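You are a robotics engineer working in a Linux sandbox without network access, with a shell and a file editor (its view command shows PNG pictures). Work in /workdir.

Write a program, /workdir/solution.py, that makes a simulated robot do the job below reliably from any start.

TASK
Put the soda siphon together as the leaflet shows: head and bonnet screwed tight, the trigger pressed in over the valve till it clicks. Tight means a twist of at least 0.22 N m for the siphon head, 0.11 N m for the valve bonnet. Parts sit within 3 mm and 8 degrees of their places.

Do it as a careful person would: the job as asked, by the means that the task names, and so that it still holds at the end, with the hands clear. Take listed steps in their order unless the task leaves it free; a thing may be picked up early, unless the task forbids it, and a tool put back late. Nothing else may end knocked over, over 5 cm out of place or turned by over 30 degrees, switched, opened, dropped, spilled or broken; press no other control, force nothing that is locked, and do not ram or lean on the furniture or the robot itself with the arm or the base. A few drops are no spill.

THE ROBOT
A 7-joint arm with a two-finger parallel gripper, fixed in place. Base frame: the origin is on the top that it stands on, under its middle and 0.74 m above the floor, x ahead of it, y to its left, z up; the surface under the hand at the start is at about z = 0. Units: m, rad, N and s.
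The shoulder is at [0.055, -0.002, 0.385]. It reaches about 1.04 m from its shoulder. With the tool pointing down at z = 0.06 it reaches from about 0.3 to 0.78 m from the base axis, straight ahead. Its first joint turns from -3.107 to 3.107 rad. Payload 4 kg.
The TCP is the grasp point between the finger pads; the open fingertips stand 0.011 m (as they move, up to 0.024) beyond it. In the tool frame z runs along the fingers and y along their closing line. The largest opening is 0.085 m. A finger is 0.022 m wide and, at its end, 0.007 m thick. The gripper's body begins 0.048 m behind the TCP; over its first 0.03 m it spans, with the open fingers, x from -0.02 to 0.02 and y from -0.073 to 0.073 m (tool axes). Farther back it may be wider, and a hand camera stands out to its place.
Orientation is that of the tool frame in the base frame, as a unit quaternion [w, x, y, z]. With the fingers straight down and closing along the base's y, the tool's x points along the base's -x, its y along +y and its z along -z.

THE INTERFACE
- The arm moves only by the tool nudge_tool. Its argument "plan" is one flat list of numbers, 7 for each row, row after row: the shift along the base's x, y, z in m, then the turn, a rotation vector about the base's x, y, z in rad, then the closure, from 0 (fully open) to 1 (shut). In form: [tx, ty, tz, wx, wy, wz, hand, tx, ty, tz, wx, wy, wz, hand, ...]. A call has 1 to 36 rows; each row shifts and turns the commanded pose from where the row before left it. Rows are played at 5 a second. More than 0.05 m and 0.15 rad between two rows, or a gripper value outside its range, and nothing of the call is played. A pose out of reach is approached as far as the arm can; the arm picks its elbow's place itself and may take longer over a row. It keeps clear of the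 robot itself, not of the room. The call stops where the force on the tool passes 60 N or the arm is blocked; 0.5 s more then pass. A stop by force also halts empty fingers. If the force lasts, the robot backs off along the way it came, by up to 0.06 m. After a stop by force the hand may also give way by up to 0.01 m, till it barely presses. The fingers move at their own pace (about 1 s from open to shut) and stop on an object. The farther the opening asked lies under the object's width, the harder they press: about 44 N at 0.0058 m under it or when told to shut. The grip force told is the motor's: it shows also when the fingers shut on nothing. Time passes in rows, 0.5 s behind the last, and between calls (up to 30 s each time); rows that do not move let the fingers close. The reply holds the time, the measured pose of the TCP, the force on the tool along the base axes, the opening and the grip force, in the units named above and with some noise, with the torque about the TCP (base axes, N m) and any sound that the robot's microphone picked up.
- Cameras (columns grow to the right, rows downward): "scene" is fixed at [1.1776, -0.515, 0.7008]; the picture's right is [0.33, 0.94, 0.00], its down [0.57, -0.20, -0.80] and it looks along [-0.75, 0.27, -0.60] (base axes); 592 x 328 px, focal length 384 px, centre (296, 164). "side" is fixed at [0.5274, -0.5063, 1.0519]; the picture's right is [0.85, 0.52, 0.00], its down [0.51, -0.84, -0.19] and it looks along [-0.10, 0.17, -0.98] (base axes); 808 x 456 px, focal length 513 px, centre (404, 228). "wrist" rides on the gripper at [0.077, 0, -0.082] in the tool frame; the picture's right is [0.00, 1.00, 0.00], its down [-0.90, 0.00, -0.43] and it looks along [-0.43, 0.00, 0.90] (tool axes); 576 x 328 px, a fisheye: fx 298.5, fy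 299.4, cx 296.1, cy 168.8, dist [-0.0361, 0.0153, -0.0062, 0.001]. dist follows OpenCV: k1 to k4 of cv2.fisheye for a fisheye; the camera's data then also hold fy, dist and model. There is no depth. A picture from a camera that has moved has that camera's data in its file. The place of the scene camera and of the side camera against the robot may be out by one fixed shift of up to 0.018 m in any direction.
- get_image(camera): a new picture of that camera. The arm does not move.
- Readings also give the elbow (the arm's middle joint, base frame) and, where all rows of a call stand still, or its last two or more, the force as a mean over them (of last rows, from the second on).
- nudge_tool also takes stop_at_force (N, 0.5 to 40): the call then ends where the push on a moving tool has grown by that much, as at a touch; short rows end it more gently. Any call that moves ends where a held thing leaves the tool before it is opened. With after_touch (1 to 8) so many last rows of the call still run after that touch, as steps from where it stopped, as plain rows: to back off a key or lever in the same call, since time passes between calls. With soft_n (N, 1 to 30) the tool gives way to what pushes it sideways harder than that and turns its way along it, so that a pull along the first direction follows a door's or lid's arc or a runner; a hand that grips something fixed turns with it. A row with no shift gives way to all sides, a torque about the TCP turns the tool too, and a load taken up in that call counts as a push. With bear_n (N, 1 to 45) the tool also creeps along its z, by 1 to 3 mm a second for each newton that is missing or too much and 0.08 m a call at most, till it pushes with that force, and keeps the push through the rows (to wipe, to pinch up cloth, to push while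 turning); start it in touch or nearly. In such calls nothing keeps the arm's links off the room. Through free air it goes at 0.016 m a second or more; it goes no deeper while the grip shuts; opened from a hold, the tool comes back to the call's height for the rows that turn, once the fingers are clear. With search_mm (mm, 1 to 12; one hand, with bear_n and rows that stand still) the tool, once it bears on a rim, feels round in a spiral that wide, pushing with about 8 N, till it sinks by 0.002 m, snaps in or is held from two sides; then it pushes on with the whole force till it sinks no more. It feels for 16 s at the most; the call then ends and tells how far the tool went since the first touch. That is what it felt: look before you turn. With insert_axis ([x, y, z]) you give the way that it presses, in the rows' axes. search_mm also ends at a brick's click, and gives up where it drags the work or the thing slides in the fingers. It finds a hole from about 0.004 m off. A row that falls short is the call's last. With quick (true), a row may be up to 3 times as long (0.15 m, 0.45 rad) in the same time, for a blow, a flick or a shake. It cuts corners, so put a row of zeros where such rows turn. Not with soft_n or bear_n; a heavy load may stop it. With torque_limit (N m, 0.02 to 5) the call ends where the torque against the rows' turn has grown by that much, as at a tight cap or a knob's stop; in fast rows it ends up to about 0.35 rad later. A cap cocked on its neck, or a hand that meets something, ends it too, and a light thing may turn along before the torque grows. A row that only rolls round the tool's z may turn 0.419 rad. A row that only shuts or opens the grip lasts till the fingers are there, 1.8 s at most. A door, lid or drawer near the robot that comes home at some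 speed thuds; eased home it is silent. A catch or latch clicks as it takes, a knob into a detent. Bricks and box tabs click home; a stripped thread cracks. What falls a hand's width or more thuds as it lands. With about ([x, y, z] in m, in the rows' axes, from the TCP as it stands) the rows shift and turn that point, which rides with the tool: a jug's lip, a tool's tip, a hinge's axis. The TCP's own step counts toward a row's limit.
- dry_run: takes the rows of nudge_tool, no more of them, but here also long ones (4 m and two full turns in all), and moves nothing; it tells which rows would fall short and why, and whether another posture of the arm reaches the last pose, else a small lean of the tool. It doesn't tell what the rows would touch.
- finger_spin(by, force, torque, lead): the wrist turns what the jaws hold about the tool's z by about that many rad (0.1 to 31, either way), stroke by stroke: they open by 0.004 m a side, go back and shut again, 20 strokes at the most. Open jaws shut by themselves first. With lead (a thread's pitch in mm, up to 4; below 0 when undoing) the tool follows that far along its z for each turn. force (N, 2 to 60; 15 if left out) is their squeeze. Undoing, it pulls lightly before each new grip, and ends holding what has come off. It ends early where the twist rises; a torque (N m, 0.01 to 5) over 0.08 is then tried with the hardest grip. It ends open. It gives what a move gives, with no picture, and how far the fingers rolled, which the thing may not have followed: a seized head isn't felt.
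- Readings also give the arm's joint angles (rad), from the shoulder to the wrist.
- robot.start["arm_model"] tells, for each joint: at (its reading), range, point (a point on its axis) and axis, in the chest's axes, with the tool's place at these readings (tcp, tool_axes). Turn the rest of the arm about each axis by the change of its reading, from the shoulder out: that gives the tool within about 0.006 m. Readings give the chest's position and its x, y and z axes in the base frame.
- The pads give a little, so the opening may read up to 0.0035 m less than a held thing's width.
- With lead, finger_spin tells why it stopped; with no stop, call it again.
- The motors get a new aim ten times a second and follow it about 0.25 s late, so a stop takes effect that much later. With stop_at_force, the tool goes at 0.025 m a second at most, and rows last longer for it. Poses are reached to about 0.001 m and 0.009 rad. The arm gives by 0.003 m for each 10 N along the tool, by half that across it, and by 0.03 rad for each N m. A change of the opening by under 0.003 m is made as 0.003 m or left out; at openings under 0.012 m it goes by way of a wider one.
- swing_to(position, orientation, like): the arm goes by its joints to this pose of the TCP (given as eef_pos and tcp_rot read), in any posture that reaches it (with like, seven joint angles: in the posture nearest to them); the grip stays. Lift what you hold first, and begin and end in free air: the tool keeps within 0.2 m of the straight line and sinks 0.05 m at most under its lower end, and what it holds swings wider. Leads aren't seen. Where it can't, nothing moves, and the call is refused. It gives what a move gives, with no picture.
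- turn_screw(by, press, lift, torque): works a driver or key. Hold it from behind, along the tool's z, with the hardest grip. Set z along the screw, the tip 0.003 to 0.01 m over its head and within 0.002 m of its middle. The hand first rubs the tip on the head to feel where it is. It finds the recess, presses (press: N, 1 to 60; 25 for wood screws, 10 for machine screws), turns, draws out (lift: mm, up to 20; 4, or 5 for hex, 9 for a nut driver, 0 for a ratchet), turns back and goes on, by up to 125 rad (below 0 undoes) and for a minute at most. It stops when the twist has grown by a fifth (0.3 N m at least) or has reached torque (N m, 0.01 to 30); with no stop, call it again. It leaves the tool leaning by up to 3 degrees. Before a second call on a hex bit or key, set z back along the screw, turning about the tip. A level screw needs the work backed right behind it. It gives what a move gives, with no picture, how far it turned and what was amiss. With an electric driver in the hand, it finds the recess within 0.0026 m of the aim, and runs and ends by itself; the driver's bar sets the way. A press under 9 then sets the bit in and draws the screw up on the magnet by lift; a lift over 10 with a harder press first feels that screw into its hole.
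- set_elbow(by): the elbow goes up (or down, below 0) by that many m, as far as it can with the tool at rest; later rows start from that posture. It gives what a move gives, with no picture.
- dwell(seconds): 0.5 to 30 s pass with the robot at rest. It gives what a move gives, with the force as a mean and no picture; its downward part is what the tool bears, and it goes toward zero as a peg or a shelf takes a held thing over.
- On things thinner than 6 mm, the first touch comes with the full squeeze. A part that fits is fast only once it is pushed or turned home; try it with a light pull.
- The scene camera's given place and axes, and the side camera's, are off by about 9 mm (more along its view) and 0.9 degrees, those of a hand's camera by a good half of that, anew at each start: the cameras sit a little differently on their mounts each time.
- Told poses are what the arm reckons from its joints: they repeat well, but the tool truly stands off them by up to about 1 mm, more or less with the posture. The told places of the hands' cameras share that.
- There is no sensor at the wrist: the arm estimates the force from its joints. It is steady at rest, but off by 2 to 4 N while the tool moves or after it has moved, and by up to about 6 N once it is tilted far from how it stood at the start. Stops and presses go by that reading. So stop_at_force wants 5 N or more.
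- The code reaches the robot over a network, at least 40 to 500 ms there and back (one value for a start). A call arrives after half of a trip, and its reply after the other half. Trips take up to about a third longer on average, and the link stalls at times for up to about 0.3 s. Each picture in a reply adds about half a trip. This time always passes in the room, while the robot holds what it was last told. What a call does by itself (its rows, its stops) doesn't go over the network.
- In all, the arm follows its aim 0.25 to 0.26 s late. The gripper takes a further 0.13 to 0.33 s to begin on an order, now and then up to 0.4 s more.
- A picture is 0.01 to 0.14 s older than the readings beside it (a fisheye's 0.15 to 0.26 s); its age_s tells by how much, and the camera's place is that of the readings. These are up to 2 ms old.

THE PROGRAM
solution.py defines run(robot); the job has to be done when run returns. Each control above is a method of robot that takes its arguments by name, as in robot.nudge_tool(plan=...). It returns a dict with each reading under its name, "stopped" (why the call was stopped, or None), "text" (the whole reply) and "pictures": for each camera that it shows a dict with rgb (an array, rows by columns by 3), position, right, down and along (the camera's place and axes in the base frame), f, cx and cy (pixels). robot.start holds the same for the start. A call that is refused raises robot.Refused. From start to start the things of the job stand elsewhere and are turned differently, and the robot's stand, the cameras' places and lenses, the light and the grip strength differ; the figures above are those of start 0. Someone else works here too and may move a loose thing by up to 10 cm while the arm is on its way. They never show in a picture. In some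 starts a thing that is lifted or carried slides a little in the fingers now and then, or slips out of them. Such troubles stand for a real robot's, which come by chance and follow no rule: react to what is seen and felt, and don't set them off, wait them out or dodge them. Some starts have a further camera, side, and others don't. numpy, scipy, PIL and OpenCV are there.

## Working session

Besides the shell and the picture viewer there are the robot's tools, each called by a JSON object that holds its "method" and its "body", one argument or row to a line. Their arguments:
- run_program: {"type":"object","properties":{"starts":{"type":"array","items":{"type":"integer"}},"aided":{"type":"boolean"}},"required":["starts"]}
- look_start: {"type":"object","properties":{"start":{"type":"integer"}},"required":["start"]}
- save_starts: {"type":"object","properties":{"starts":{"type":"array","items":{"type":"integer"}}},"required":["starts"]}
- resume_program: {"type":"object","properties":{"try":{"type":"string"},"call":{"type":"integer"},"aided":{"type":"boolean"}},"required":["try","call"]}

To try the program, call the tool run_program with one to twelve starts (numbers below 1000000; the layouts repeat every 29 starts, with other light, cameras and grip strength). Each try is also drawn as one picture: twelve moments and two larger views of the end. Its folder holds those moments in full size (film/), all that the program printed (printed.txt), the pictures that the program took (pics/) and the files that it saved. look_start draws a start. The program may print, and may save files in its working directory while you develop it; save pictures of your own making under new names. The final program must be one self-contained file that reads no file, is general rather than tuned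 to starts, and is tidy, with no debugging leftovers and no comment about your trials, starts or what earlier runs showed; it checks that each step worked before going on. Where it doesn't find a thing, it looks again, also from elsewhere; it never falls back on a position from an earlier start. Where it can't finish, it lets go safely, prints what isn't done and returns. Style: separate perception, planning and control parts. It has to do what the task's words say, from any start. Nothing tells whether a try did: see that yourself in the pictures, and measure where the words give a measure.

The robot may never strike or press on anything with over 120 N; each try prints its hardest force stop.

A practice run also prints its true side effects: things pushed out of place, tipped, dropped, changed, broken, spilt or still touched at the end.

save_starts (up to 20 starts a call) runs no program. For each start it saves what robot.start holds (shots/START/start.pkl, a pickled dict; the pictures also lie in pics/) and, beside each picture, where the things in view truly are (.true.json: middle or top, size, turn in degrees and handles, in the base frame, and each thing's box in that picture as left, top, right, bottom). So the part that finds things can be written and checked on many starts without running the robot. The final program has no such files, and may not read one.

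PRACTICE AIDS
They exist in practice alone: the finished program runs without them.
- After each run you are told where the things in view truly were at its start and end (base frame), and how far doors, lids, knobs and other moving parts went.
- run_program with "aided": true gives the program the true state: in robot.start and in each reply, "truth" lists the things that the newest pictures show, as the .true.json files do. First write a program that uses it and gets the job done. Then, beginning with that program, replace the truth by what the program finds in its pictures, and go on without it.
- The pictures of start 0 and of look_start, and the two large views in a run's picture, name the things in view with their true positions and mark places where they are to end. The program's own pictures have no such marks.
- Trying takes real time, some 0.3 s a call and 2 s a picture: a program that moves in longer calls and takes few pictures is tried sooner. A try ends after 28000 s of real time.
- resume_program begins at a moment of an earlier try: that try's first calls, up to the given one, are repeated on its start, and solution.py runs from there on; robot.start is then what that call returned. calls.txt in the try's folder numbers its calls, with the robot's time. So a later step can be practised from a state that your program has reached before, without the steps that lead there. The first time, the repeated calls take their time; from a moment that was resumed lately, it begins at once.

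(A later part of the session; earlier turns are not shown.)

```bash
cd /workdir && ls && wc -l src/*.py && cat src/e2_lookout.py
```

```text
bak
build.sh
dev
pics
runs
shots
solution.py
src
start0
tmp
   303 src/a_geometry.py
   131 src/b_models.py
   239 src/c1_vision.py
   306 src/c2_finding.py
   294 src/d1_planning.py
   229 src/d2_handling.py
   213 src/e1_arm.py
   227 src/e2_lookout.py
   366 src/e3_job.py
  2308 total


class Lookout:
    """Takes the hand camera round, and keeps the world up to date with what it sees."""

    ASLANT, CLOSE, WIDE = (0.16, (0.7, 0.5, 0.9)), (0.18, (0.5, 0.3, 0.7)), (0.36, (0.25, 0.45))
    SURVEY = [(-0.27, -0.03), (0.27, -0.03)]
    FARTHER = [(0, -0.14), (0, 0.1), (-0.3, 0.2), (0.3, 0.2), (-0.48, -0.1), (0.48, -0.1), (-0.5, 0.2), (0.5, 0.2)]

    def __init__(self, arm, mover, planner):
        self.arm, self.mover, self.planner, self.world = arm, mover, planner, planner.world
        self.finder, self.mount = Finder(self.world), np.eye(4)
        self.bench = None       # under the bottle, its y axis toward the leaflet

    def view(self):
        return View(self.arm.picture("wrist"), self.mount, Thing(finger_shape(self.arm.width), self.arm.pose))

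    def views_from(self, poses):
        """A view from each of the tool poses that can be reached."""
        views = []
        for T in poses:
            with suppress(Setback):
                self.mover.travel(T)
                views.append(self.view())
        return views

    def look_at(self, target, gap, slants, count, skip=(), views=()):
        """Some views, and this many more of a point, from unlike directions."""
        views = list(views)
        for _ in range(count):
            others = [unit(view.eye - target) for view in views]
            choices = self.planner.viewpoints(target, gap, slants, self.arm.joints, self.arm.width, others, skip)
            for T, posture in itertools.islice(choices, 4):
                with suppress(Setback):
                    self.mover.travel(T, posture)
                    views.append(self.view())
                    break
        return views

    def look_round(self, middle, height, side_step=0):
        """Views down on a point, from all round it."""
        outward = atan2(middle[1], middle[0])
        yaws = np.radians([135, 45, -45, -135]) * (1 if self.arm.joints[6] > 0 else -1)
        return self.views_from(shift(*middle[:2], height) @ pointing_down(outward + yaw) @ shift(0, side * side_step, 0)
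                               for yaw, side in zip(yaws, (1, -1, 1, -1)))

    def bottle_guesses(self):
        """Where the bottle seems to stand: in the first pictures, then in new ones from here and there."""
        def best(views):
            found = sorted((self.finder.fixture("bottle", [view]) for view in views), key=lambda pair: -pair[1])
            return spaced([thing.middle for thing, quality in found if quality > PLAUSIBLE], 0.1)

        yield from best(View(picture) for picture in self.arm.robot.start["pictures"].values())
        for azimuth in np.radians([-60, -20, 20, 60]):
            views = self.views_from([shift(0.42 * heading(azimuth) + 0.4 * Z) @ pointing_down(azimuth + pi)])
            yield from best([*views, View(self.arm.picture("scene"))])

    def find_siphon(self):
        """Finds the bottle and its holder, and by them how the hand camera sits. Gives the views."""
        for guess in self.bottle_guesses():
            views = self.look_round(guess, 0.34, side_step=0.06)
            found = [(view, *self.finder.fixture("bottle", [view])) for view in views]
            places = {view: thing.pose[:3, 3] for view, thing, quality in found if quality > SURE}
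            if len(places) >= 3:
                break
        else:
            raise Setback("the bottle wasn't found")
        middle = np.mean(list(places.values()), axis=0)
        self.mount = shift(np.mean([(middle - place) @ view.pose[:3, :3] for view, place in places.items()], axis=0))
        bottle = self.world.things["bottle"] = Thing(BOTTLE, shift(middle))
        self.mount = calibrate([bottle], views, self.mount, (6, 4, 3, 2, 1.5))
        holder = self.world.things["holder"] = self.finder.fixture("holder", views, [bottle.middle])[0]
        self.mount = calibrate([bottle, holder], views, self.mount, (3, 2, 1.5, 1, 1))
        return views

    def find_leaflet(self, views):
        """Finds the leaflet: the tallest thing on the table, with the wall behind it."""
        bottle = self.world.things["bottle"]
        for azimuth in circle(6):
            self.world.table.update(views, [])
            leaflet, quality = self.finder.fixture("leaflet", views)
            if quality > SURE:
                self.world.things["leaflet"] = replace(leaflet, slack=4 * MM)
                self.bench = pose(leaflet.pose[:3, :3], bottle.pose[:3, 3])
                self.world.unknown_below = BOTTLE.vertices[:, 2].max()
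                self.place_wall()
                return
            views = views + self.views_from([shift(bottle.middle + 0.3 * Z) @ pointing_down(azimuth)])
        raise Setback("the leaflet wasn't found")

    def place_wall(self):
        leaflet, outline, normal = self.world.things["leaflet"], self.world.table.outline, self.bench[:3, 1]
        behind = (apply(leaflet.pose, LEAFLET.vertices) @ normal).max()
        self.world.wall = normal, max(behind, -1 if outline is None else (outline[:, 0] @ normal[:2]).max())

    def look_over(self, place):
        """Wide views of a place on the table."""
        views = self.look_at(place + 30 * MM * Z, *self.WIDE, 2, skip=[*PARTS, *BOARDS])
        self.world.table.update(views, [self.world.things["leaflet"]])
        self.place_wall()
        return views

    def survey(self):
        """Finds everything on the table."""
        things = self.world.things
        views = self.find_siphon()
        self.find_leaflet(views)
        views += self.look_round(things["bottle"].middle, 0.205)
        for spot in self.SURVEY:
            views += self.look_over(apply(self.bench, [*spot, 0]))
        self.mount = calibrate([things["bottle"], things["holder"]], views, self.mount, (2, 1.5, 1, 1, 1))
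        if edge_match(things["bottle"], views, [things["holder"]]) < 0.5:
            raise Setback("the hand camera's pictures don't agree on the bottle")
        for spot in self.FARTHER:
            for name in BOARDS:
                board, quality = (None, 0) if name in things else self.finder.fixture(name, views)
                if quality > 1.25:
                    things[name] = replace(board, slack=2 * MM)
            if all(name in things for name in BOARDS):
                break
            views += self.look_over(apply(self.bench, [*spot, 0]))
        for name in ("tube", "head", "trigger", "bonnet", "seal", "stem", "spring"):
            self.note(PARTS[name], views)
        self.world.unknown_below = 0

    def note(self, part, views, near=None, radius=0.15, avoid=()):
        """Puts a loose part in the world where it seems to lie, or takes it out. Gives the quality."""
        thing, quality = self.finder.part(part, views, near, radius, avoid)
        self.world.things.pop(part.name, None)
        if quality > PLAUSIBLE:
            self.world.things[part.name] = replace(thing, slack=3 * MM)
        return quality

    def locate(self, part, loose):
        """Finds a loose part anew and exactly, and checks on the other loose ones round it.

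        It looks first where the part was last known, then where it was last dropped, then all over the table.
        """
        things, mistakes = self.world.things, []
        spots = [apply(self.bench, [*spot, 0]) for spot in self.SURVEY + self.FARTHER]
        last = things[part.name].middle if part.name in things else self.arm.last_drop
        for spot in [None, last * [1, 1, 0], *sorted(spots, key=lambda spot: distance(spot, last))]:
            if spot is not None:
                self.note(part, self.look_over(spot), avoid=mistakes)
            for _ in range(3):
                if part.name not in things:
                    break
                guess = things[part.name].middle
                views = self.look_at(guess, *self.CLOSE, 2, skip=(part.name, *BOARDS))
                if views and self.settle(part, views, guess):
                    self.refresh([other for other in loose if other is not part], views, guess)
                    return things[part.name]
                if part.name not in things:
                    mistakes.append(guess)
        raise Lost("it wasn't found")

    def settle(self, part, views, guess):
        """Whether close views leave no doubt of where a part lies. If not, it is noted where it seems to be."""
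        things = self.world.things
        quality = self.note(part, views, guess)
        if PLAUSIBLE < quality < SURE + 0.15 and distance(things[part.name].middle, guess) < 0.04:
            views = self.look_at(things[part.name].middle, *self.CLOSE, 1, (part.name, *BOARDS), views)
            quality = self.note(part, views, guess)
        if quality > SURE and distance(things[part.name].middle, guess) < 0.05:
            return True
        if self.note(part, views[-1:], guess) < SURE and part.name in things:
            del things[part.name]
        return False

    def refresh(self, parts, views, middle):
        """Checks on those of some parts that were lying near a point."""
        for part in parts:
            thing = self.world.things.get(part.name)
            if thing and distance(thing.middle, middle) < 0.12:
                clues = self.finder.clues(part.name, part.shape, views)
                if clues.best_views(thing, 1) and clues.quality(clues.refine(thing.pose, FLAT)) < PLAUSIBLE:
                    self.note(part, views, thing.middle)

    def confirm(self, part):
        """The pose of a part that the hand is about to take, as seen from where the hand is."""
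        known = self.world.things[part.name]
        clues = self.finder.clues(part.name, part.shape, [self.view()])
        seen = clues.refine(known.pose, np.array([1 * MM, 1 * MM, 0, 0, 0, 0.02]))
        is_there = clues.quality(seen) > PLAUSIBLE or edge_match(seen, clues.views, clues.screens) > 0.5
        if not is_there or distance(seen.middle, known.middle) > 4 * MM:
            raise Setback("it no longer lies where it was seen")
        self.world.things[part.name] = seen
        return seen.pose

    def held(self, view):
        """The part in the hand, where a view shows it."""
        arm = self.arm
        return self.finder.in_hand(arm.grip.part, arm.held, arm.pose @ shift(0, 0, fingertip(arm.width) - 6 * MM), view)

    def drift(self, name, views, screens=()):
        """How far a thing stands from its known place, as the hand sees it now."""
        thing = self.world.things[name]
        screens = [*screens, *(other for other in self.world.things.values() if other is not thing)]
        spread = np.array([0.8 * MM, 0.8 * MM, 0.2 * MM, 0, 0, 0])
        return fit(thing, views, spread, (3, 2, 1.5, 1, 1), screens).middle - thing.middle

    def inspect(self, part, place):
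        """Looks whether a part is on the siphon. Puts it in the world as it is seen there, or takes it out."""
        things, views = self.world.things, []
        find, count = (self.finder.in_valve, 3) if part.name in ("stem", "spring") else (self.finder.on_siphon, 2)
        top = apply(place, part.shape.vertices[:, 2].max() * Z)
        for _ in range(2):
            views = self.look_at(top, *self.ASLANT, count, list(things), views)
            if not views:
                raise Setback("the siphon can't be looked at")
            if part.name == "bonnet":
                self.refit_head(views)
            thing = find(part, place, views)
            if thing:
                things[part.name] = replace(thing, slack=0)
                return thing
        things.pop(part.name, None)
        return None

    def refit_head(self, views):
        """Follows the head, which turns a little with the bottle in its holder."""
        things = self.world.things
        screens = [thing for name, thing in things.items() if name != "head"]
        spread = np.array([0.5 * MM, 0.5 * MM, 0, 0, 0, 0.1])
        guesses = [Thing(HEAD, things["head"].pose @ turn(Z, yaw), 0) for yaw in np.radians([0, -7, -14, -21, 7])]
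        fits = [fit(guess, views, spread, (4, 3, 2, 1.5, 1, 1), screens, guess.pose) for guess in guesses]
        things["head"] = max(fits, key=lambda head: edge_match(head, views, screens))
```

```bash
cd /workdir && cat src/c2_finding.py
```

```text
class Clues:
    """What some views tell about a shape that is sought, leaving out what other things cover."""

    def __init__(self, shape, views, others=(), grounds=()):
        """The grounds are things that the shape may lie on; they hide its edges but cover no colours."""
        self.shape, self.views, self.screens = shape, views, [*others, *grounds]
        self.known, self.maps = [], []
        for view in views:
            covered = np.zeros(view.rgb.shape[:2], np.uint8)
            for other in others:
                if (other.middle - view.eye) @ view.pose[:3, 2] > 0:
                    view.silhouette(other.shape.solids, other.pose, covered)
            known = (view.unblocked > cv2.dilate(covered, np.ones((3, 3), np.uint8))).astype(np.float32)
            self.known.append(known)
            self.maps.append({colour: view.evidence(colour) * known for colour in shape.samples})

    def blobs(self, colour, height):
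        """Where patches of a colour, of a size that suits the shape, meet a level plane."""
        area, places = 4 * np.prod(np.sort(self.shape.half)[:2]), []
        for view, maps in zip(self.views, self.maps):
            patches = cv2.morphologyEx((maps[colour] > 0.2).astype(np.uint8), cv2.MORPH_CLOSE, np.ones((3, 3)))
            _, _, stats, centres = cv2.connectedComponentsWithStats(patches)
            points = view.on_plane(centres[1:], height)
            sizes = stats[1:, cv2.CC_STAT_AREA] * (np.linalg.norm(points - view.eye, axis=1) / view.focal[0]) ** 2
            good = (stats[1:, cv2.CC_STAT_AREA] > 5) & (sizes > 0.08 * area) & (sizes < 40 * self.shape.radius ** 2)
            places += list(points[good])
        return places

    def fill(self, poses, nearest=5):
        """For each of an array of poses, how well the colours there bear the shape out."""
        middles = poses[..., :3, :3] @ self.shape.middle + poses[..., :3, 3]
        middle = middles.reshape(-1, 3).mean(axis=0)
        worth = np.array([(0.1 + view.shows(middle[None])[0]) / view.pixel_size(middle) ** 2 for view in self.views])
        total, seen = 0, 0
        for i in np.argsort(-worth)[:nearest]:
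            view = self.views[i]
            for colour, points in self.shape.samples.items():
                placed = points @ np.swapaxes(poses[..., :3, :3], -1, -2) + poses[..., None, :3, 3]
                pixels = view.project(placed.reshape(-1, len(points), 3))
                total += view.sample(self.maps[i][colour], pixels).sum(axis=1) * worth[i]
                seen += (0.2 + 0.8 * view.sample(self.known[i], pixels)).sum(axis=1) * worth[i]
        return (total / seen).reshape(poses.shape[:-2])

    def cover(self, poses):
        """For each of an array of poses, how much of the shape's colour its outlines take in, and how little else."""
        solid, total = self.shape.solids[0], np.zeros(poses.shape[:-2])
        corners = solid.corners @ np.swapaxes(poses[..., :3, :3], -1, -2) + poses[..., None, :3, 3]
        for view, maps in zip(self.views, self.maps):
            small = cv2.resize(maps[solid.colour], None, fx=0.25, fy=0.25, interpolation=cv2.INTER_AREA)
            pixels = np.clip(view.project(corners) / 4, -500, 500).astype(np.int32)
            for index in np.ndindex(total.shape):
                mask = cv2.fillConvexPoly(np.zeros(small.shape, np.uint8), cv2.convexHull(pixels[index]), 1)
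                total[index] += np.vdot(small, mask)
        return total

    def climb(self, poses, score, leaning=False):
        """The poses, each slid and turned on its top to where it scores best, and their scores."""
        poses, radius = np.array(poses), self.shape.radius
        for step in radius * np.array([0.4, 0.3, 0.2, 0.15, 0.1, 0.07, 0.05, 0.03] if not leaning else
                                      [0.2, 0.2, 0.15, 0.15, 0.1, 0.1, 0.07, 0.07, 0.05, 0.05, 0.03, 0.03]):
            around = np.tile(np.eye(4), (len(poses), 1, 1))
            around[:, :3, 3] = poses[:, :3, :3] @ self.shape.middle + poses[:, :3, 3]
            moves = [np.eye(4)] + [shift(step * heading(a)) for a in circle(6)]
            moves += [turn(Z, sign * step / radius) for sign in (1, -1)]
            if leaning:
                moves += [shift(0, 0, sign * step / 2) for sign in (1, -1)]
                moves += [turn(heading(a), step / radius) for a in circle(6)]
            tried = around[:, None] @ np.array(moves) @ (np.linalg.inv(around) @ poses)[:, None]
            scores = score(tried)
            poses = tried[np.arange(len(poses)), scores.argmax(axis=1)]
        return poses, scores.max(axis=1)

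    def best_views(self, thing, count):
        points = apply(thing.pose, np.vstack(list(self.shape.samples.values())))
        worth = [view.sample(known, view.project(points)[None]).mean() ** 2 / view.pixel_size(thing.middle)
                 for view, known in zip(self.views, self.known)]
        return [i for i in np.argsort(worth)[::-1][:count] if worth[i] > 0.15 * max(worth)]

    def colour_match(self, thing):
        """Near 1 where a thing fills its outline with its colours, and they don't spill over it."""
        inside, outside, area, rim = 0, 0, 1, 1
        for i in self.best_views(thing, 4):
            view, maps, known = self.views[i], self.maps[i], self.known[i]
            values, whole = np.full(known.shape, -1, np.float32), np.zeros(known.shape, np.uint8)
            for colour in maps:
                mask = view.silhouette([solid for solid in self.shape.solids if solid.colour == colour], thing.pose)
                values, whole = np.where(mask, np.maximum(values, maps[colour]), values), whole | mask
            ring = cv2.dilate(whole, np.ones((13, 13), np.uint8)) > cv2.dilate(whole, np.ones((5, 5), np.uint8))
            inside += values[whole > 0].sum()
            area += (0.2 + 0.8 * known[whole > 0]).sum()
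            outside += np.max([maps[colour][ring] for colour in maps], axis=0).clip(0).sum()
            rim += known[ring].sum()
        return inside / area - 2 * outside / rim

    def quality(self, thing):
        """Well over 1 for a thing that is truly there, by its colours and its edges."""
        views = [self.views[i] for i in self.best_views(thing, 4)]
        return self.colour_match(thing) + edge_match(thing, views, self.screens) if views else -1.0

    def shortlist(self, seeds, count, score):
        """The likeliest poses, from lists of first guesses, one list for each place."""
        climbs = [self.climb(poses, score) for poses in seeds]
        matches = [self.colour_match(Thing(self.shape, poses[fills.argmax()])) for poses, fills in climbs]
        return [T for i in np.argsort(matches)[::-1][:3] if matches[i] > max(matches) - 0.35
                for T in distinct(*climbs[i], self.shape, count)]

    def refine(self, T, spread, count=4):
        thing = Thing(self.shape, T)
        views = [self.views[i] for i in self.best_views(thing, count)]
        wide = [6, 4] if self.shape.radius > 0.07 else []
        return fit(thing, views, spread, wide + [3, 2, 2, 1.5, 1, 1], self.screens) if views else thing


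def distinct(poses, scores, shape, count):
    """The best-scored poses, leaving out those that put the shape much where a better one does."""
    points, kept = np.vstack(list(shape.samples.values())), []
    for i in np.argsort(scores)[::-1]:
        placed = apply(poses[i], points)
        gaps = [np.linalg.norm(placed[:, None] - apply(T, points), axis=2).min(axis=1).max() for T in kept
                if T[2, :3] @ poses[i][2, :3] > 0.5]
        if min(gaps, default=1) > 0.25 * shape.radius + 2 * MM:
            kept.append(poses[i])
        if len(kept) == count:
            break
    return kept


def spaced(places, gap):
    kept = []
    for place in places:
        if all(np.linalg.norm(place[:2] - other[:2]) > gap for other in kept):
            kept.append(place)
    return kept


class Table:
    """A map of where the views have shown the bare table."""

    CELL, CORNER, CELLS = 5 * MM, np.array([-0.4, -1.0]), (400, 340)

    def __init__(self):
        rows, columns = np.indices(self.CELLS)
        self.points = np.dstack([self.CORNER[0] + columns * self.CELL, self.CORNER[1] + rows * self.CELL, 0 * rows])
        self.bare, self.outline = np.zeros(self.CELLS, bool), None

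    def update(self, views, screens):
        for view in views:
            covered = np.zeros(view.rgb.shape[:2], np.uint8)
            for thing in screens:
                view.silhouette(thing.shape.solids, thing.pose, covered)
            bare = ((view.evidence("table") > 0.5) & (view.unblocked > covered)).astype(np.uint8)
            steep = np.linalg.norm(self.points - view.eye, axis=2) < 2.2 * view.eye[2]
            self.bare |= steep & (view.sample(cv2.erode(bare, np.ones((3, 3))), view.project(self.points)) > 0)
        solid = cv2.morphologyEx(self.bare.astype(np.uint8), cv2.MORPH_OPEN, np.ones((5, 5)))
        _, labels, stats, _ = cv2.connectedComponentsWithStats(solid)
        areas = stats[1:, cv2.CC_STAT_AREA]
        large = 1 + np.flatnonzero(areas > max(0.02 / self.CELL ** 2, 0.2 * areas.max(initial=0)))
        if len(large):
            self.outline = cv2.convexHull(self.points[np.isin(labels, large)][:, :2].astype(np.float32))

    def bare_share(self, point, radius):
        """How much of the ground round a point has been seen to be bare table."""
        near = np.hypot(self.points[..., 0] - point[0], self.points[..., 1] - point[1]) < radius
        return self.bare[near].sum() / max(near.sum(), 1)

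    def depth(self, point):
        """How far inside the table's edge a point lies."""
        if self.outline is None:
            return 1.0
        return cv2.pointPolygonTest(self.outline, (float(point[0]), float(point[1])), True)


PLAUSIBLE, SURE = 0.55, 0.9
FLAT = np.array([5 * MM, 5 * MM, 0, 0, 0, 0.15])
LEANING = np.array([5 * MM, 5 * MM, 4 * MM, 0.15, 0.15, 0.15])


class Finder:
    """Finds the fixtures and the parts in views."""

    def __init__(self, world):
        self.world, self.table = world, world.table

    def clues(self, name, shape, views, on_siphon=False):
        others = {other: thing for other, thing in self.world.things.items() if other != name}
        grounds = list(others) if on_siphon else [board for board in BOARDS if board in others and name in PARTS]
        return Clues(shape, views, [others[other] for other in others if other not in grounds],
                     [others[ground] for ground in grounds])

    def fixture(self, name, views, places=None):
        """A fixture that stands on the table, and its quality."""
        shape = FIXTURES[name]
        clues = self.clues(name, shape, views)
        if places is None:
            places = [place for place in clues.blobs(shape.solids[0].colour, shape.solids[0].vertices[:, 2].mean())
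                      if self.table.depth(place) > 0 and 0.1 < hypot(*place[:2]) < 1.1]
        seeds = [[shift(*place[:2], 0) @ turn(Z, yaw) for yaw in ([0] if shape is BOTTLE else circle(8))]
                 for place in spaced(places, 0.5 * shape.radius)]
        poses = clues.shortlist(seeds, 2, clues.cover if shape is LEAFLET else clues.fill)
        poses += [turned(T, pi * Z) for T in poses if name in BOARDS]
        things = [clues.refine(T, FLAT * [4, 4, 0, 0, 0, 1]) for T in poses]
        return max(((thing, clues.quality(thing)) for thing in things), key=lambda pair: pair[1],
                   default=(None, -1))

    def tops(self, place, reach):
        """The heights of the tops within reach of a place."""
        heights = {0.0}
        for board in (self.world.things[name] for name in BOARDS if name in self.world.things):
            beyond = (np.abs(apply(inverse(board.pose), place)) - board.shape.half)[:2].max()
            if beyond < -reach:
                return {BOARD_TOP}
            if beyond < reach:
                heights.add(BOARD_TOP)
        return heights

    def may_lean(self, name, thing):
        """Whether something stands near enough for the thing to lean on it."""
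        box = thing.pose @ shift(thing.shape.middle)
        return self.world.box_clearance(box, np.zeros((1, 3)), thing.shape.half[None], skip=(name,)) < 6 * MM

    def part(self, part, views, near=None, radius=0.15, avoid=()):
        """A loose part, anywhere on the table or within a radius of a point, and its quality."""
        shape = part.shape
        clues = self.clues(part.name, shape, views)

        def allowed(place):
            return (self.table.depth(place) > -0.01 and (near is None or distance(place[:2], near[:2]) < radius)
                    and all(distance(place[:2], other[:2]) > 20 * MM for other in avoid)
                    and hypot(*place[:2]) > 0.17 and self.table.bare_share(place, 0.09) > 0.2)

        places = [place for place in clues.blobs(shape.solids[-1].colour, 15 * MM) if allowed(place)]
        poses = clues.shortlist([[shift(*place[:2], top) @ turn(Z, yaw) @ shape.resting(up)
                                  for top in self.tops(place, shape.radius) for up in part.rests
                                  for yaw in ([0] if part.is_round and abs(up[2]) == 1 else circle(12))]
                                 for place in spaced(places, 0.5 * shape.radius)], 5, clues.fill)
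        things = [clues.refine(T, FLAT) for T in poses]
        if part.name in BOARD_SEATS and "tube board" in self.world.things:
            seat = self.world.things["tube board"].pose @ BOARD_SEATS[part.name]
            things += [clues.refine(seat, FLAT)] if allowed(seat[:3, 3]) else []
        ranked = sorted(((clues.quality(thing), thing) for thing in things), key=lambda pair: -pair[0])
        for _, thing in ranked[:3]:
            if self.may_lean(part.name, thing):
                for T in (thing.pose, clues.climb([thing.pose], clues.fill, leaning=True)[0][0]):
                    leaning = clues.refine(clues.refine(T, LEANING).pose, LEANING)
                    if np.abs((leaning.pose - thing.pose)[2]) @ [*shape.half, 1] > 2 * MM:
                        ranked.append((clues.quality(leaning) - 0.05, leaning))
        quality, thing = max(ranked, key=lambda pair: pair[0], default=(-1, None))
        return thing, quality

    @staticmethod
    def in_hand(part, expected, pads, view):
        """A held part, which may have slid along the pads or turned between them. The pads are a tool pose."""
        shape, clues, held = part.shape, Clues(part.shape, [view]), inverse(pads) @ expected

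        def slides(poses):
            moves = inverse(pads) @ np.asarray(poses) @ inverse(held)
            return np.stack([moves[..., 0, 3] / (4 * MM), moves[..., 2, 3] / (4 * MM), moves[..., 0, 2] / 0.1], axis=-1)

        def merit(thing):
            slide = np.linalg.norm(slides(thing.pose))
            return edge_match(thing, [view]) + 0.3 * clues.colour_match(thing) - 0.03 * slide

        grid = itertools.product(np.linspace(-8, 8, 13) * MM, np.linspace(-4, 8, 7) * MM, np.linspace(-0.21, 0.21, 7))
        poses = np.array([pads @ shift(x, 0, z) @ turn(Y, angle) @ held for x, z, angle in grid])
        steps, guesses = slides(poses), []
        for i in np.argsort(0.03 * np.linalg.norm(steps, axis=1) - outline_contrast(shape, expected, poses, view)):
            if len(guesses) < 8 and all(np.abs(steps[i] - steps[j]).max() > 0.6 for j in guesses):
                guesses.append(i)
        spread = np.array([1 * MM, 0.3 * MM, 1 * MM, 0.015, 0.04, 0.015])
        near = fit(Thing(shape, expected), [view], spread, (4, 3, 2, 1.5, 1, 1), frame=pads)
        far = max((fit(Thing(shape, T), [view], spread * [2, 1, 2, 1, 1.5, 1], (3, 2, 1.5, 1, 1), frame=pads)
                   for T in [expected, *poses[guesses]]), key=merit)
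        return far if merit(far) > merit(near) + (0.2 if part.name in ("tube", "stem", "spring") else 0.01) else near

    def on_siphon(self, part, place, views):
        """A part at its place on the siphon, or resting over it. None if it isn't there."""
        clues = self.clues(part.name, part.shape, views, on_siphon=True)
        spread = np.array([1.5 * MM, 1.5 * MM, 3 * MM, 0.06, 0.06, 0 if part.is_round else 0.12])
        quality, best = -1, None
        for yaws in ([0], circle(16)[1:] if part.name == "head" else []):
            for yaw, height in itertools.product(yaws, sorted({part.seat, part.release, part.entry})):
                thing = clues.refine(shift(0, 0, height - place[2, 3]) @ place @ turn(Z, yaw), spread)
                quality, best = max((quality, best), (clues.quality(thing), thing), key=lambda pair: pair[0])
            if quality > SURE:
                break
        return best if quality > PLAUSIBLE else None

    def in_valve(self, part, place, views):
        """The stem or the spring in the head, or None. Both are told by where the stem's brass rod shows."""
        def blueness(radius, low, high):
            """The least, in any view, along the near side of a stretch of the axis. Shiny brass may look grey in some."""
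            least = np.inf
            for view in views:
                toward = unit((view.eye - place[:3, 3]) * [1, 1, 0])
                line = place[:3, 3] * [1, 1, 0] + radius * toward + np.linspace(low * Z, high * Z, 6)
                lines = line + np.multiply.outer(mm(-1, 0, 1), np.cross(Z, toward))[:, None]
                least = min(least, view.sample(view.hues, view.project(lines))[..., 1].mean(axis=1).min())
            return least

        mouth = PARTS["stem"].entry
        foot, tip = blueness(*mm(5.2, 202.5, 206)) < 0, blueness(*mm(3.2, 211, 220)) < -0.2
        heights = {("stem", True, True): part.seat, ("spring", False, True): part.seat, ("spring", False, False): mouth}
        height = heights.get((part.name, foot, tip))
        return height and Thing(part.shape, shift(0, 0, height - place[2, 3]) @ place)
```

```bash
cd /workdir && cat src/e3_job.py
```

```text
class Fitter:
    """Picks parts up and sets them into their places."""

    def __init__(self, arm, mover, lookout):
        self.arm, self.mover, self.lookout, self.world = arm, mover, lookout, lookout.world

    def pick(self, transfer):
        arm, grip, part = self.arm, transfer.grip, transfer.grip.part
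        planned = self.world.things[part.name].pose
        arm.set_opening(grip.hold.opening)
        self.mover.travel(transfer.source @ grip.tool @ shift(0, 0, -BACK_OFF), transfer.pick_posture)
        source = self.lookout.confirm(part) @ inverse(planned) @ transfer.source
        arm.take(source @ grip.tool, grip.hold, BACK_OFF - 10 * MM)
        arm.grip = replace(grip, tool=centred(inverse(source) @ arm.pose, grip.hold))
        del self.world.things[part.name]
        arm.rise(transfer.lift)

    def align(self, target, base):
        """The tool pose that has the held part at a target on a base, by a fresh look at both."""
        arm, part = self.arm, self.arm.grip.part
        view = self.lookout.view()
        held = self.lookout.held(view)
        arm.grip = replace(arm.grip, tool=inverse(held.pose) @ arm.pose)
        if part.name != "trigger":
            target = pose(turned(held.pose, rotvec_onto(held.pose[:3, 2], target[:3, 2]))[:3, :3], target[:3, 3])
        return shift(self.lookout.drift(base, [view], [held]) if base else 0 * Z) @ target @ arm.grip.tool

    def carry(self, transfer, rise, base):
        """Brings the held part over its target and lines it up. Gives the tool pose that sets it down."""
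        arm = self.arm
        self.mover.travel(shift(0, 0, rise) @ transfer.target @ arm.grip.tool, transfer.place_posture)
        for _ in range(3):
            tool = self.align(transfer.target, base)
            above = shift(0, 0, rise) @ tool
            correction = separation(above, arm.pose)
            arm.move(above, step=3 * MM, turn_step=0.04)
            if correction < 2 * MM:
                break
        return tool

    def let_go(self, on_siphon):
        arm, grip = self.arm, self.arm.grip
        self.world.things[grip.part.name] = Thing(grip.part.shape, arm.held, 0 if on_siphon else 3 * MM)
        withdraw = arm.withdraw_warily if grip.hold.overhung and on_siphon else arm.withdraw
        withdraw(grip.hold.loose, grip.way_out)

    def lay_down(self, transfer):
        """Sets the held part down on the table."""
        self.arm.feel_to(shift(0, 0, -0.5 * MM) @ self.carry(transfer, LAY_RISE, None))
        self.let_go(on_siphon=False)

    def insert(self, transfer, rise, base):
        """Lowers the held part onto a base, feeling round for the hole if it catches on the rim."""
        arm, part = self.arm, self.arm.grip.part
        is_trigger = part.name == "trigger"
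        entered = part.highest - part.release if is_trigger else 4.5 * MM
        for _ in range(3):
            tool, clicks = self.carry(transfer, rise, base), arm.clicks
            short = arm.feel_to(shift(0, 0, -1 * MM) @ tool)
            if short > entered:
                short = arm.feel_to(shift(0, 0, -1 * MM) @ tool, force=7)
            if short > entered:
                arm.bear_down(8, 2, search_mm=3)
                short = arm.pose[2, 3] - tool[2, 3]
            if short < entered and (not is_trigger or arm.press_to_click(clicks) or self.is_fast()):
                return self.let_go(on_siphon=True)
            arm.rise(tool[2, 3] + rise - arm.pose[2, 3])
        raise Setback("it doesn't go in")

    def is_fast(self):
        """Whether the held part withstands a light pull upward."""
        arm = self.arm
        arm.rise(0.5 * MM)
        home = arm.aim
        if arm.feel_to(shift(0, 0, 8 * MM) @ home) < 3 * MM:
            return False
        arm.move(home)
        return True


class Fastener:
    """Presses and screws home the parts that have been set on the siphon, working from straight above."""

    WRIST_LIMIT = 2.75
    HEAD_PITCH = 2 * MM
    HEAD_LEAD = radians(22)     # how far a head turns past the yaw that it was started at

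    def __init__(self, arm, mover, lookout, handler):
        self.arm, self.mover, self.lookout, self.handler = arm, mover, lookout, handler
        self.planner, self.world = handler.planner, lookout.world
        self.head_started = False

    def come_over(self, point, opening, yaws, twist=0):
        """Brings the hand over a point, with room for a twist of the wrist. Gives the tool pose at the point."""
        arm, choices = self.arm, []
        for yaw in yaws:
            tool = shift(point) @ pointing_down(yaw)
            found = self.planner.posture([tool @ shift(0, 0, -BACK_OFF), tool], arm.joints)
            if found:
                choices.append((found[0] + 2 * max(0, abs(found[1][6] - twist) - self.WRIST_LIMIT), tool, found[1]))
        if not choices:
            raise Setback("it can't be reached from above")
        _, tool, posture = min(choices, key=lambda choice: choice[0])
        arm.set_opening(opening)
        self.mover.travel(tool @ shift(0, 0, -BACK_OFF), posture)
        return tool

    def press_seal(self):
        """Pushes the seal down the tube's spigot with both fingertips."""
        arm, opening, bottle = self.arm, 16.5 * MM, self.world.things["bottle"]
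        height = PARTS["seal"].seat + 2 * SEAL.half[2] + fingertip(opening)
        tool = self.come_over([*bottle.middle[:2], height], opening, circle(8))
        tool = shift(self.lookout.drift("bottle", [self.lookout.view()])) @ tool
        arm.move(shift(0, 0, 20 * MM) @ tool)
        if arm.feel_to(shift(0, 0, -2 * MM) @ tool, force=10) > 3.5 * MM:
            arm.bear_down(20, 2)
        arm.rise(BACK_OFF)

    def press_trigger(self):
        """Pushes on the trigger, over its peg, with the shut fingertips until it clicks."""
        arm, trigger = self.arm, self.world.things["trigger"]
        top = apply(trigger.pose, TRIGGER.vertices[:, 2].max() * Z)
        tool = self.come_over(top + fingertip(0) * Z, 0, yaw_of(trigger.pose) + circle(4))
        arm.move(shift(0, 0, 12 * MM) @ tool)
        clicks = arm.clicks
        arm.feel_to(shift(0, 0, -6 * MM) @ tool)
        arm.press_to_click(clicks)
        arm.rise(BACK_OFF)

    @cached_property
    def head_start(self):
        """The yaw to start the head at, so that it ends where the trigger can be brought to its socket."""
        things, trigger, yaws = self.world.things, PARTS["trigger"], circle(24)
        side_up = np.sign(things["trigger"].pose[2, 1]) if "trigger" in things else 0
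        axis, head = shift(*things["bottle"].pose[:2, 3], 0), things.get("head")
        costs = []
        for yaw in yaws:
            things["head"] = Thing(HEAD, axis @ shift(0, 0, PARTS["head"].seat) @ turn(Z, yaw), 0)
            socket = axis @ shift(0, 0, trigger.release) @ turn(Z, yaw) @ shift(TRIGGER_SOCKET)
            costs.append(self.handler.sideways_cost(trigger, socket, self.arm.joints))
        things["head"] = head
        total = 0
        for side, cost in ((1, np.array(costs)), (-1, np.roll(costs, 12))):
            total = total + (1 if side == side_up else 0.3) * (cost + 0.5 * (np.roll(cost, 1) + np.roll(cost, -1)))
        return yaws[total.argmin()] + self.HEAD_LEAD

    def head_grip(self):
        """Where the TCP is while the fingers have the head by its body."""
        return self.world.things["head"].pose[:3, 3] + (HEAD_BODY.low + fingertip(HEAD_BODY.width)) * Z

    def aim_head(self, angle):
        """Lifts the gripped head off its thread, turns it and sets it on again."""
        arm, head, seated = self.arm, self.world.things["head"], self.arm.aim
        arm.grip = Grip(PARTS["head"], HEAD_BODY, inverse(head.pose) @ arm.pose)
        if arm.feel_to(shift(0, 0, 10 * MM) @ seated, force=12) < 3 * MM:
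            head.pose = head.pose @ turn(Z, -arm.roll(angle, 0.13, torque_limit=0.6))
        arm.feel_to(pose(turned(arm.aim, rotvec_onto(arm.aim[:3, 2], -Z))[:3, :3], seated[:3, 3] - 1 * MM * Z))
        arm.grip = None

    def turn_head(self, angle, step, **options):
        """Turns the gripped head clockwise, stroke by stroke. Tells whether the twist stopped it."""
        arm, head = self.arm, self.world.things["head"]
        while angle > 0.05:
            room = self.WRIST_LIMIT + arm.joints[6]
            if room < min(angle, 1.0):
                tool = shift(self.head_grip()) @ pointing_down(yaw_of(arm.pose) + pi)
                arm.set_opening(HEAD_BODY.opening)
                arm.rise(26 * MM)
                arm.roll(-pi, 0.35)
                arm.take(tool, HEAD_BODY, 22 * MM)
                continue
            done = arm.roll(min(room, angle), step, **options)
            height = max(head.pose[2, 3] - self.HEAD_PITCH * done / (2 * pi), PARTS["head"].seat)
            head.pose = shift(*head.pose[:2, 3], height) @ turn(Z, yaw_of(head.pose) - done)
            if "torque" in arm.stopped:
                return True
            if arm.stopped or done < 0.02:
                raise Setback(f"it doesn't turn ({arm.stopped})")
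            angle -= done
        return False

    def screw_head(self):
        """Turns the head down until the twist rises, then slowly on until it is well tight."""
        arm, yaw = self.arm, yaw_of(self.world.things["head"].pose)
        amiss = 0 if self.head_started else wrap(yaw - self.head_start)
        arm.take(self.come_over(self.head_grip(), HEAD_BODY.opening, yaw + circle(2), amiss), HEAD_BODY, 22 * MM)
        with arm.withdrawing(HEAD_BODY.opening):
            if abs(amiss) > radians(9):
                self.aim_head(amiss)
            self.head_started = True
            for _ in range(4):
                if not self.turn_head(10 * pi, 0.13, bear_n=6, torque_limit=0.45):
                    break
                if self.turn_head(0.8, 0.03, torque_limit=0.6):
                    return
            raise Setback("it doesn't come tight")

    def screw_bonnet(self):
        """Starts the bonnet with a push, then spins it until the twist has stopped two calls running."""
        arm, bonnet = self.arm, self.world.things["bonnet"]
        hold = PARTS["bonnet"].holds[0]
        point = bonnet.pose[:3, 3] + (hold.low + 2 * MM + fingertip(hold.width)) * Z
        arm.take(self.come_over(point, hold.opening, circle(8), pi), hold, 22 * MM)
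        with arm.withdrawing(hold.opening):
            arm.roll(min(pi, self.WRIST_LIMIT + arm.joints[6]), 0.13, bear_n=6, torque_limit=0.45)
            stops = 0
            for _ in range(6):
                arm.spin(by=8, force=15, torque=0.18, lead=1)
                stops = stops + 1 if "torque" in arm.stopped else 0
                if stops == 2:
                    return
            raise Setback("it doesn't come tight")


class Job:
    """The steps of the leaflet."""

    TRIES, SEARCHES = 12, 2
    HEADROOM = 10 * MM
    AWKWARD = 4.5               # the cost of a transfer over which a way by the table may be the safer one

    def __init__(self, robot):
        self.arm, self.world = Arm(robot), World()
        self.planner = Planner(Kinematics(robot.start), self.world)
        self.mover, self.handler = Mover(self.arm, self.planner), Handler(self.planner)
        self.lookout = Lookout(self.arm, self.mover, self.planner)
        self.fitter = Fitter(self.arm, self.mover, self.lookout)
        self.fastener = Fastener(self.arm, self.mover, self.lookout, self.handler)
        self.loose = list(PARTS.values())

    @property
    def base(self):
        """What the next part goes onto."""
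        return "bottle" if PARTS["head"] in self.loose else "head"

    def place_of(self, part, height):
        T = self.world.things[self.base].pose
        upright = shift(*T[:2, 3], height) @ turn(Z, yaw_of(T))
        return upright @ shift(TRIGGER_SOCKET) if part.name == "trigger" else upright

    def assemble(self):
        self.mover.rise_clear()
        self.lookout.survey()
        for part in PARTS.values():
            self.mount(part)
            self.loose.remove(part)

    def mount(self, part):
        """Fits a part. Each round begins with where the part is seen to be, and takes it on from there."""
        fasten = {"seal": self.fastener.press_seal, "head": self.fastener.screw_head,
                  "bonnet": self.fastener.screw_bonnet, "trigger": self.fastener.press_trigger}.get(part.name)
        at_siphon, fastened, searches = False, False, 0
        for _ in range(self.TRIES):
            try:
                if self.arm.grip:
                    self.put_aside()
                    at_siphon = False
                state = self.state_of(part) if at_siphon else "loose"
                if state == "home" and (fastened or part.name not in ("head", "bonnet")):
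                    return
                at_siphon, fastened = True, False
                if fasten and state in ("home", "set on"):
                    fasten()
                    fastened = True
                else:
                    self.bring(part, seen=state != "loose")
            except Setback as setback:
                print(f"The {part.name}: {setback}.")
                at_siphon = self.may_be_on_siphon(part, setback)
                searches += isinstance(setback, Lost)
                if searches == self.SEARCHES:
                    break
        raise Setback(f"the {part.name} couldn't be fitted")

    def may_be_on_siphon(self, part, setback):
        """Whether a part was last known near the siphon's top, or is lost altogether."""
        thing = self.world.things.get(part.name)
        if thing is None and not isinstance(setback, Dropped):
            return True
        last = thing.middle if thing else self.arm.last_drop
        return last[2] > 0.1 and distance(last[:2], self.place_of(part, 0)[:2, 3]) < 0.08

    def state_of(self, part):
        """Whether a part is home on the siphon, only set on it, askew on it or loose."""
        seat, known = self.place_of(part, part.seat), self.world.things.get(part.name)
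        if known and part.name == "head":
            seat = pose(turn(Z, yaw_of(known.pose))[:3, :3], seat[:3, 3])
        thing = self.lookout.inspect(part, seat)
        if thing is None:
            return "loose"
        above_neck = max(0, PARTS["tube"].entry - part.seat) * Z * (part.name == "tube")
        offset, tilt = apply(thing.pose, above_neck) - apply(seat, above_neck), tilt_of(thing.pose)
        if hypot(*offset[:2]) > 3.5 * MM or tilt > radians(20) or thing.pose[2, 3] > part.highest:
            return "askew"
        if part.name != "trigger":
            upright = thing.pose[:3, 3] if part.name == "head" else seat[:3, 3] + offset[2] * Z
            self.world.things[part.name] = Thing(part.shape, shift(upright) @ turn(Z, yaw_of(thing.pose)), 0)
        return "home" if offset[2] < 2 * MM and tilt < radians(7) else "set on"

    def bring(self, part, seen):
        """Takes a part to its place on the siphon, by way of the table if no one grip does for both ends."""
        place, rise = self.place_of(part, part.release), part.entry - part.release + self.HEADROOM
        targets = np.array([place @ turn(Z, yaw) for yaw in circle(1 if part.name == "trigger" else 24)])
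        for _ in range(4):
            thing = self.world.things[part.name] if seen else self.lookout.locate(part, self.loose)
            costs = 0
            if part.name == "head":
                targets = shift(place[:3, 3]) @ np.array([turn(Z, self.fastener.head_start + a) for a in circle(24)])
                costs = 0.4 * (circle(24) > 0)
            direct = self.handler.transfer(part, thing.pose, targets, costs, rise, self.arm.joints)
            transfer = None
            if not direct or direct.cost > self.AWKWARD:
                transfer = self.handler.stopover(part, thing.pose, self.free_spots(part), targets, rise, self.arm.joints)
            if direct and (not transfer or direct.cost < transfer.cost + 0.5):
                self.fitter.pick(direct)
                return self.fitter.insert(direct, rise, "bonnet" if part.name == "trigger" else self.base)
            if not transfer:
                break
            self.fitter.pick(transfer)
            self.fitter.lay_down(transfer)
            seen = False
        raise Setback("no way was found to take it")

    def free_spots(self, part):
        """Places on the bare table, well within reach and away from its edge, with room for a part and the hand."""
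        table, bottle, spots = self.world.table, self.world.things["bottle"].pose[:3, 3], []
        for radius, azimuth in itertools.product(np.arange(0.36, 0.68, 0.03), np.arange(-1.6, 1.6, 0.06)):
            spot = radius * heading(azimuth)
            room = self.world.box_clearance(shift(spot), np.zeros((1, 3)), np.array([[0, 0, 0.2]]), (part.name,), 0.1)
            if room > 0.04 and table.depth(spot) > 0.07 and table.bare_share(spot, 0.06) > 0.85:
                openness = room + 0.7 * min(table.depth(spot), 0.13) + 0.5 * min(distance(spot, bottle), 0.2)
                spots.append((0.5 * abs(radius - 0.52) - openness, spot))
        if not spots:
            raise Setback("there is no room on the table")
        return spaced([spot for _, spot in sorted(spots, key=lambda pair: pair[0])], 0.1)[:3]

    def put_aside(self):
        """Lays the held part down on a free spot."""
        arm = self.arm
        transfer = self.handler.laying(arm.grip, self.free_spots(arm.grip.part), arm.joints)
        if not transfer:
            raise Setback("no way was found to lay it down")
        self.fitter.lay_down(transfer)

    def leave(self):
        """Lays down whatever is held, and takes the hand clear."""
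        if self.arm.grip:
            with suppress(Setback):
                self.put_aside()
        if self.arm.grip:
            with suppress(Setback), self.arm.withdrawing(self.arm.grip.hold.opening):
                self.arm.feel_to(shift(0, 0, -self.arm.grip.part.shape.lowest(self.arm.held)) @ self.arm.aim, 8 * MM)
        with suppress(Setback):
            self.mover.rise_clear()


def run(robot):
    job = Job(robot)
    try:
        job.assemble()
        print("The siphon is put together.")
    except Setback as setback:
        print(f"Not finished: {setback}. Still to be fitted: {', '.join(part.name for part in job.loose)}.")
    job.leave()
```

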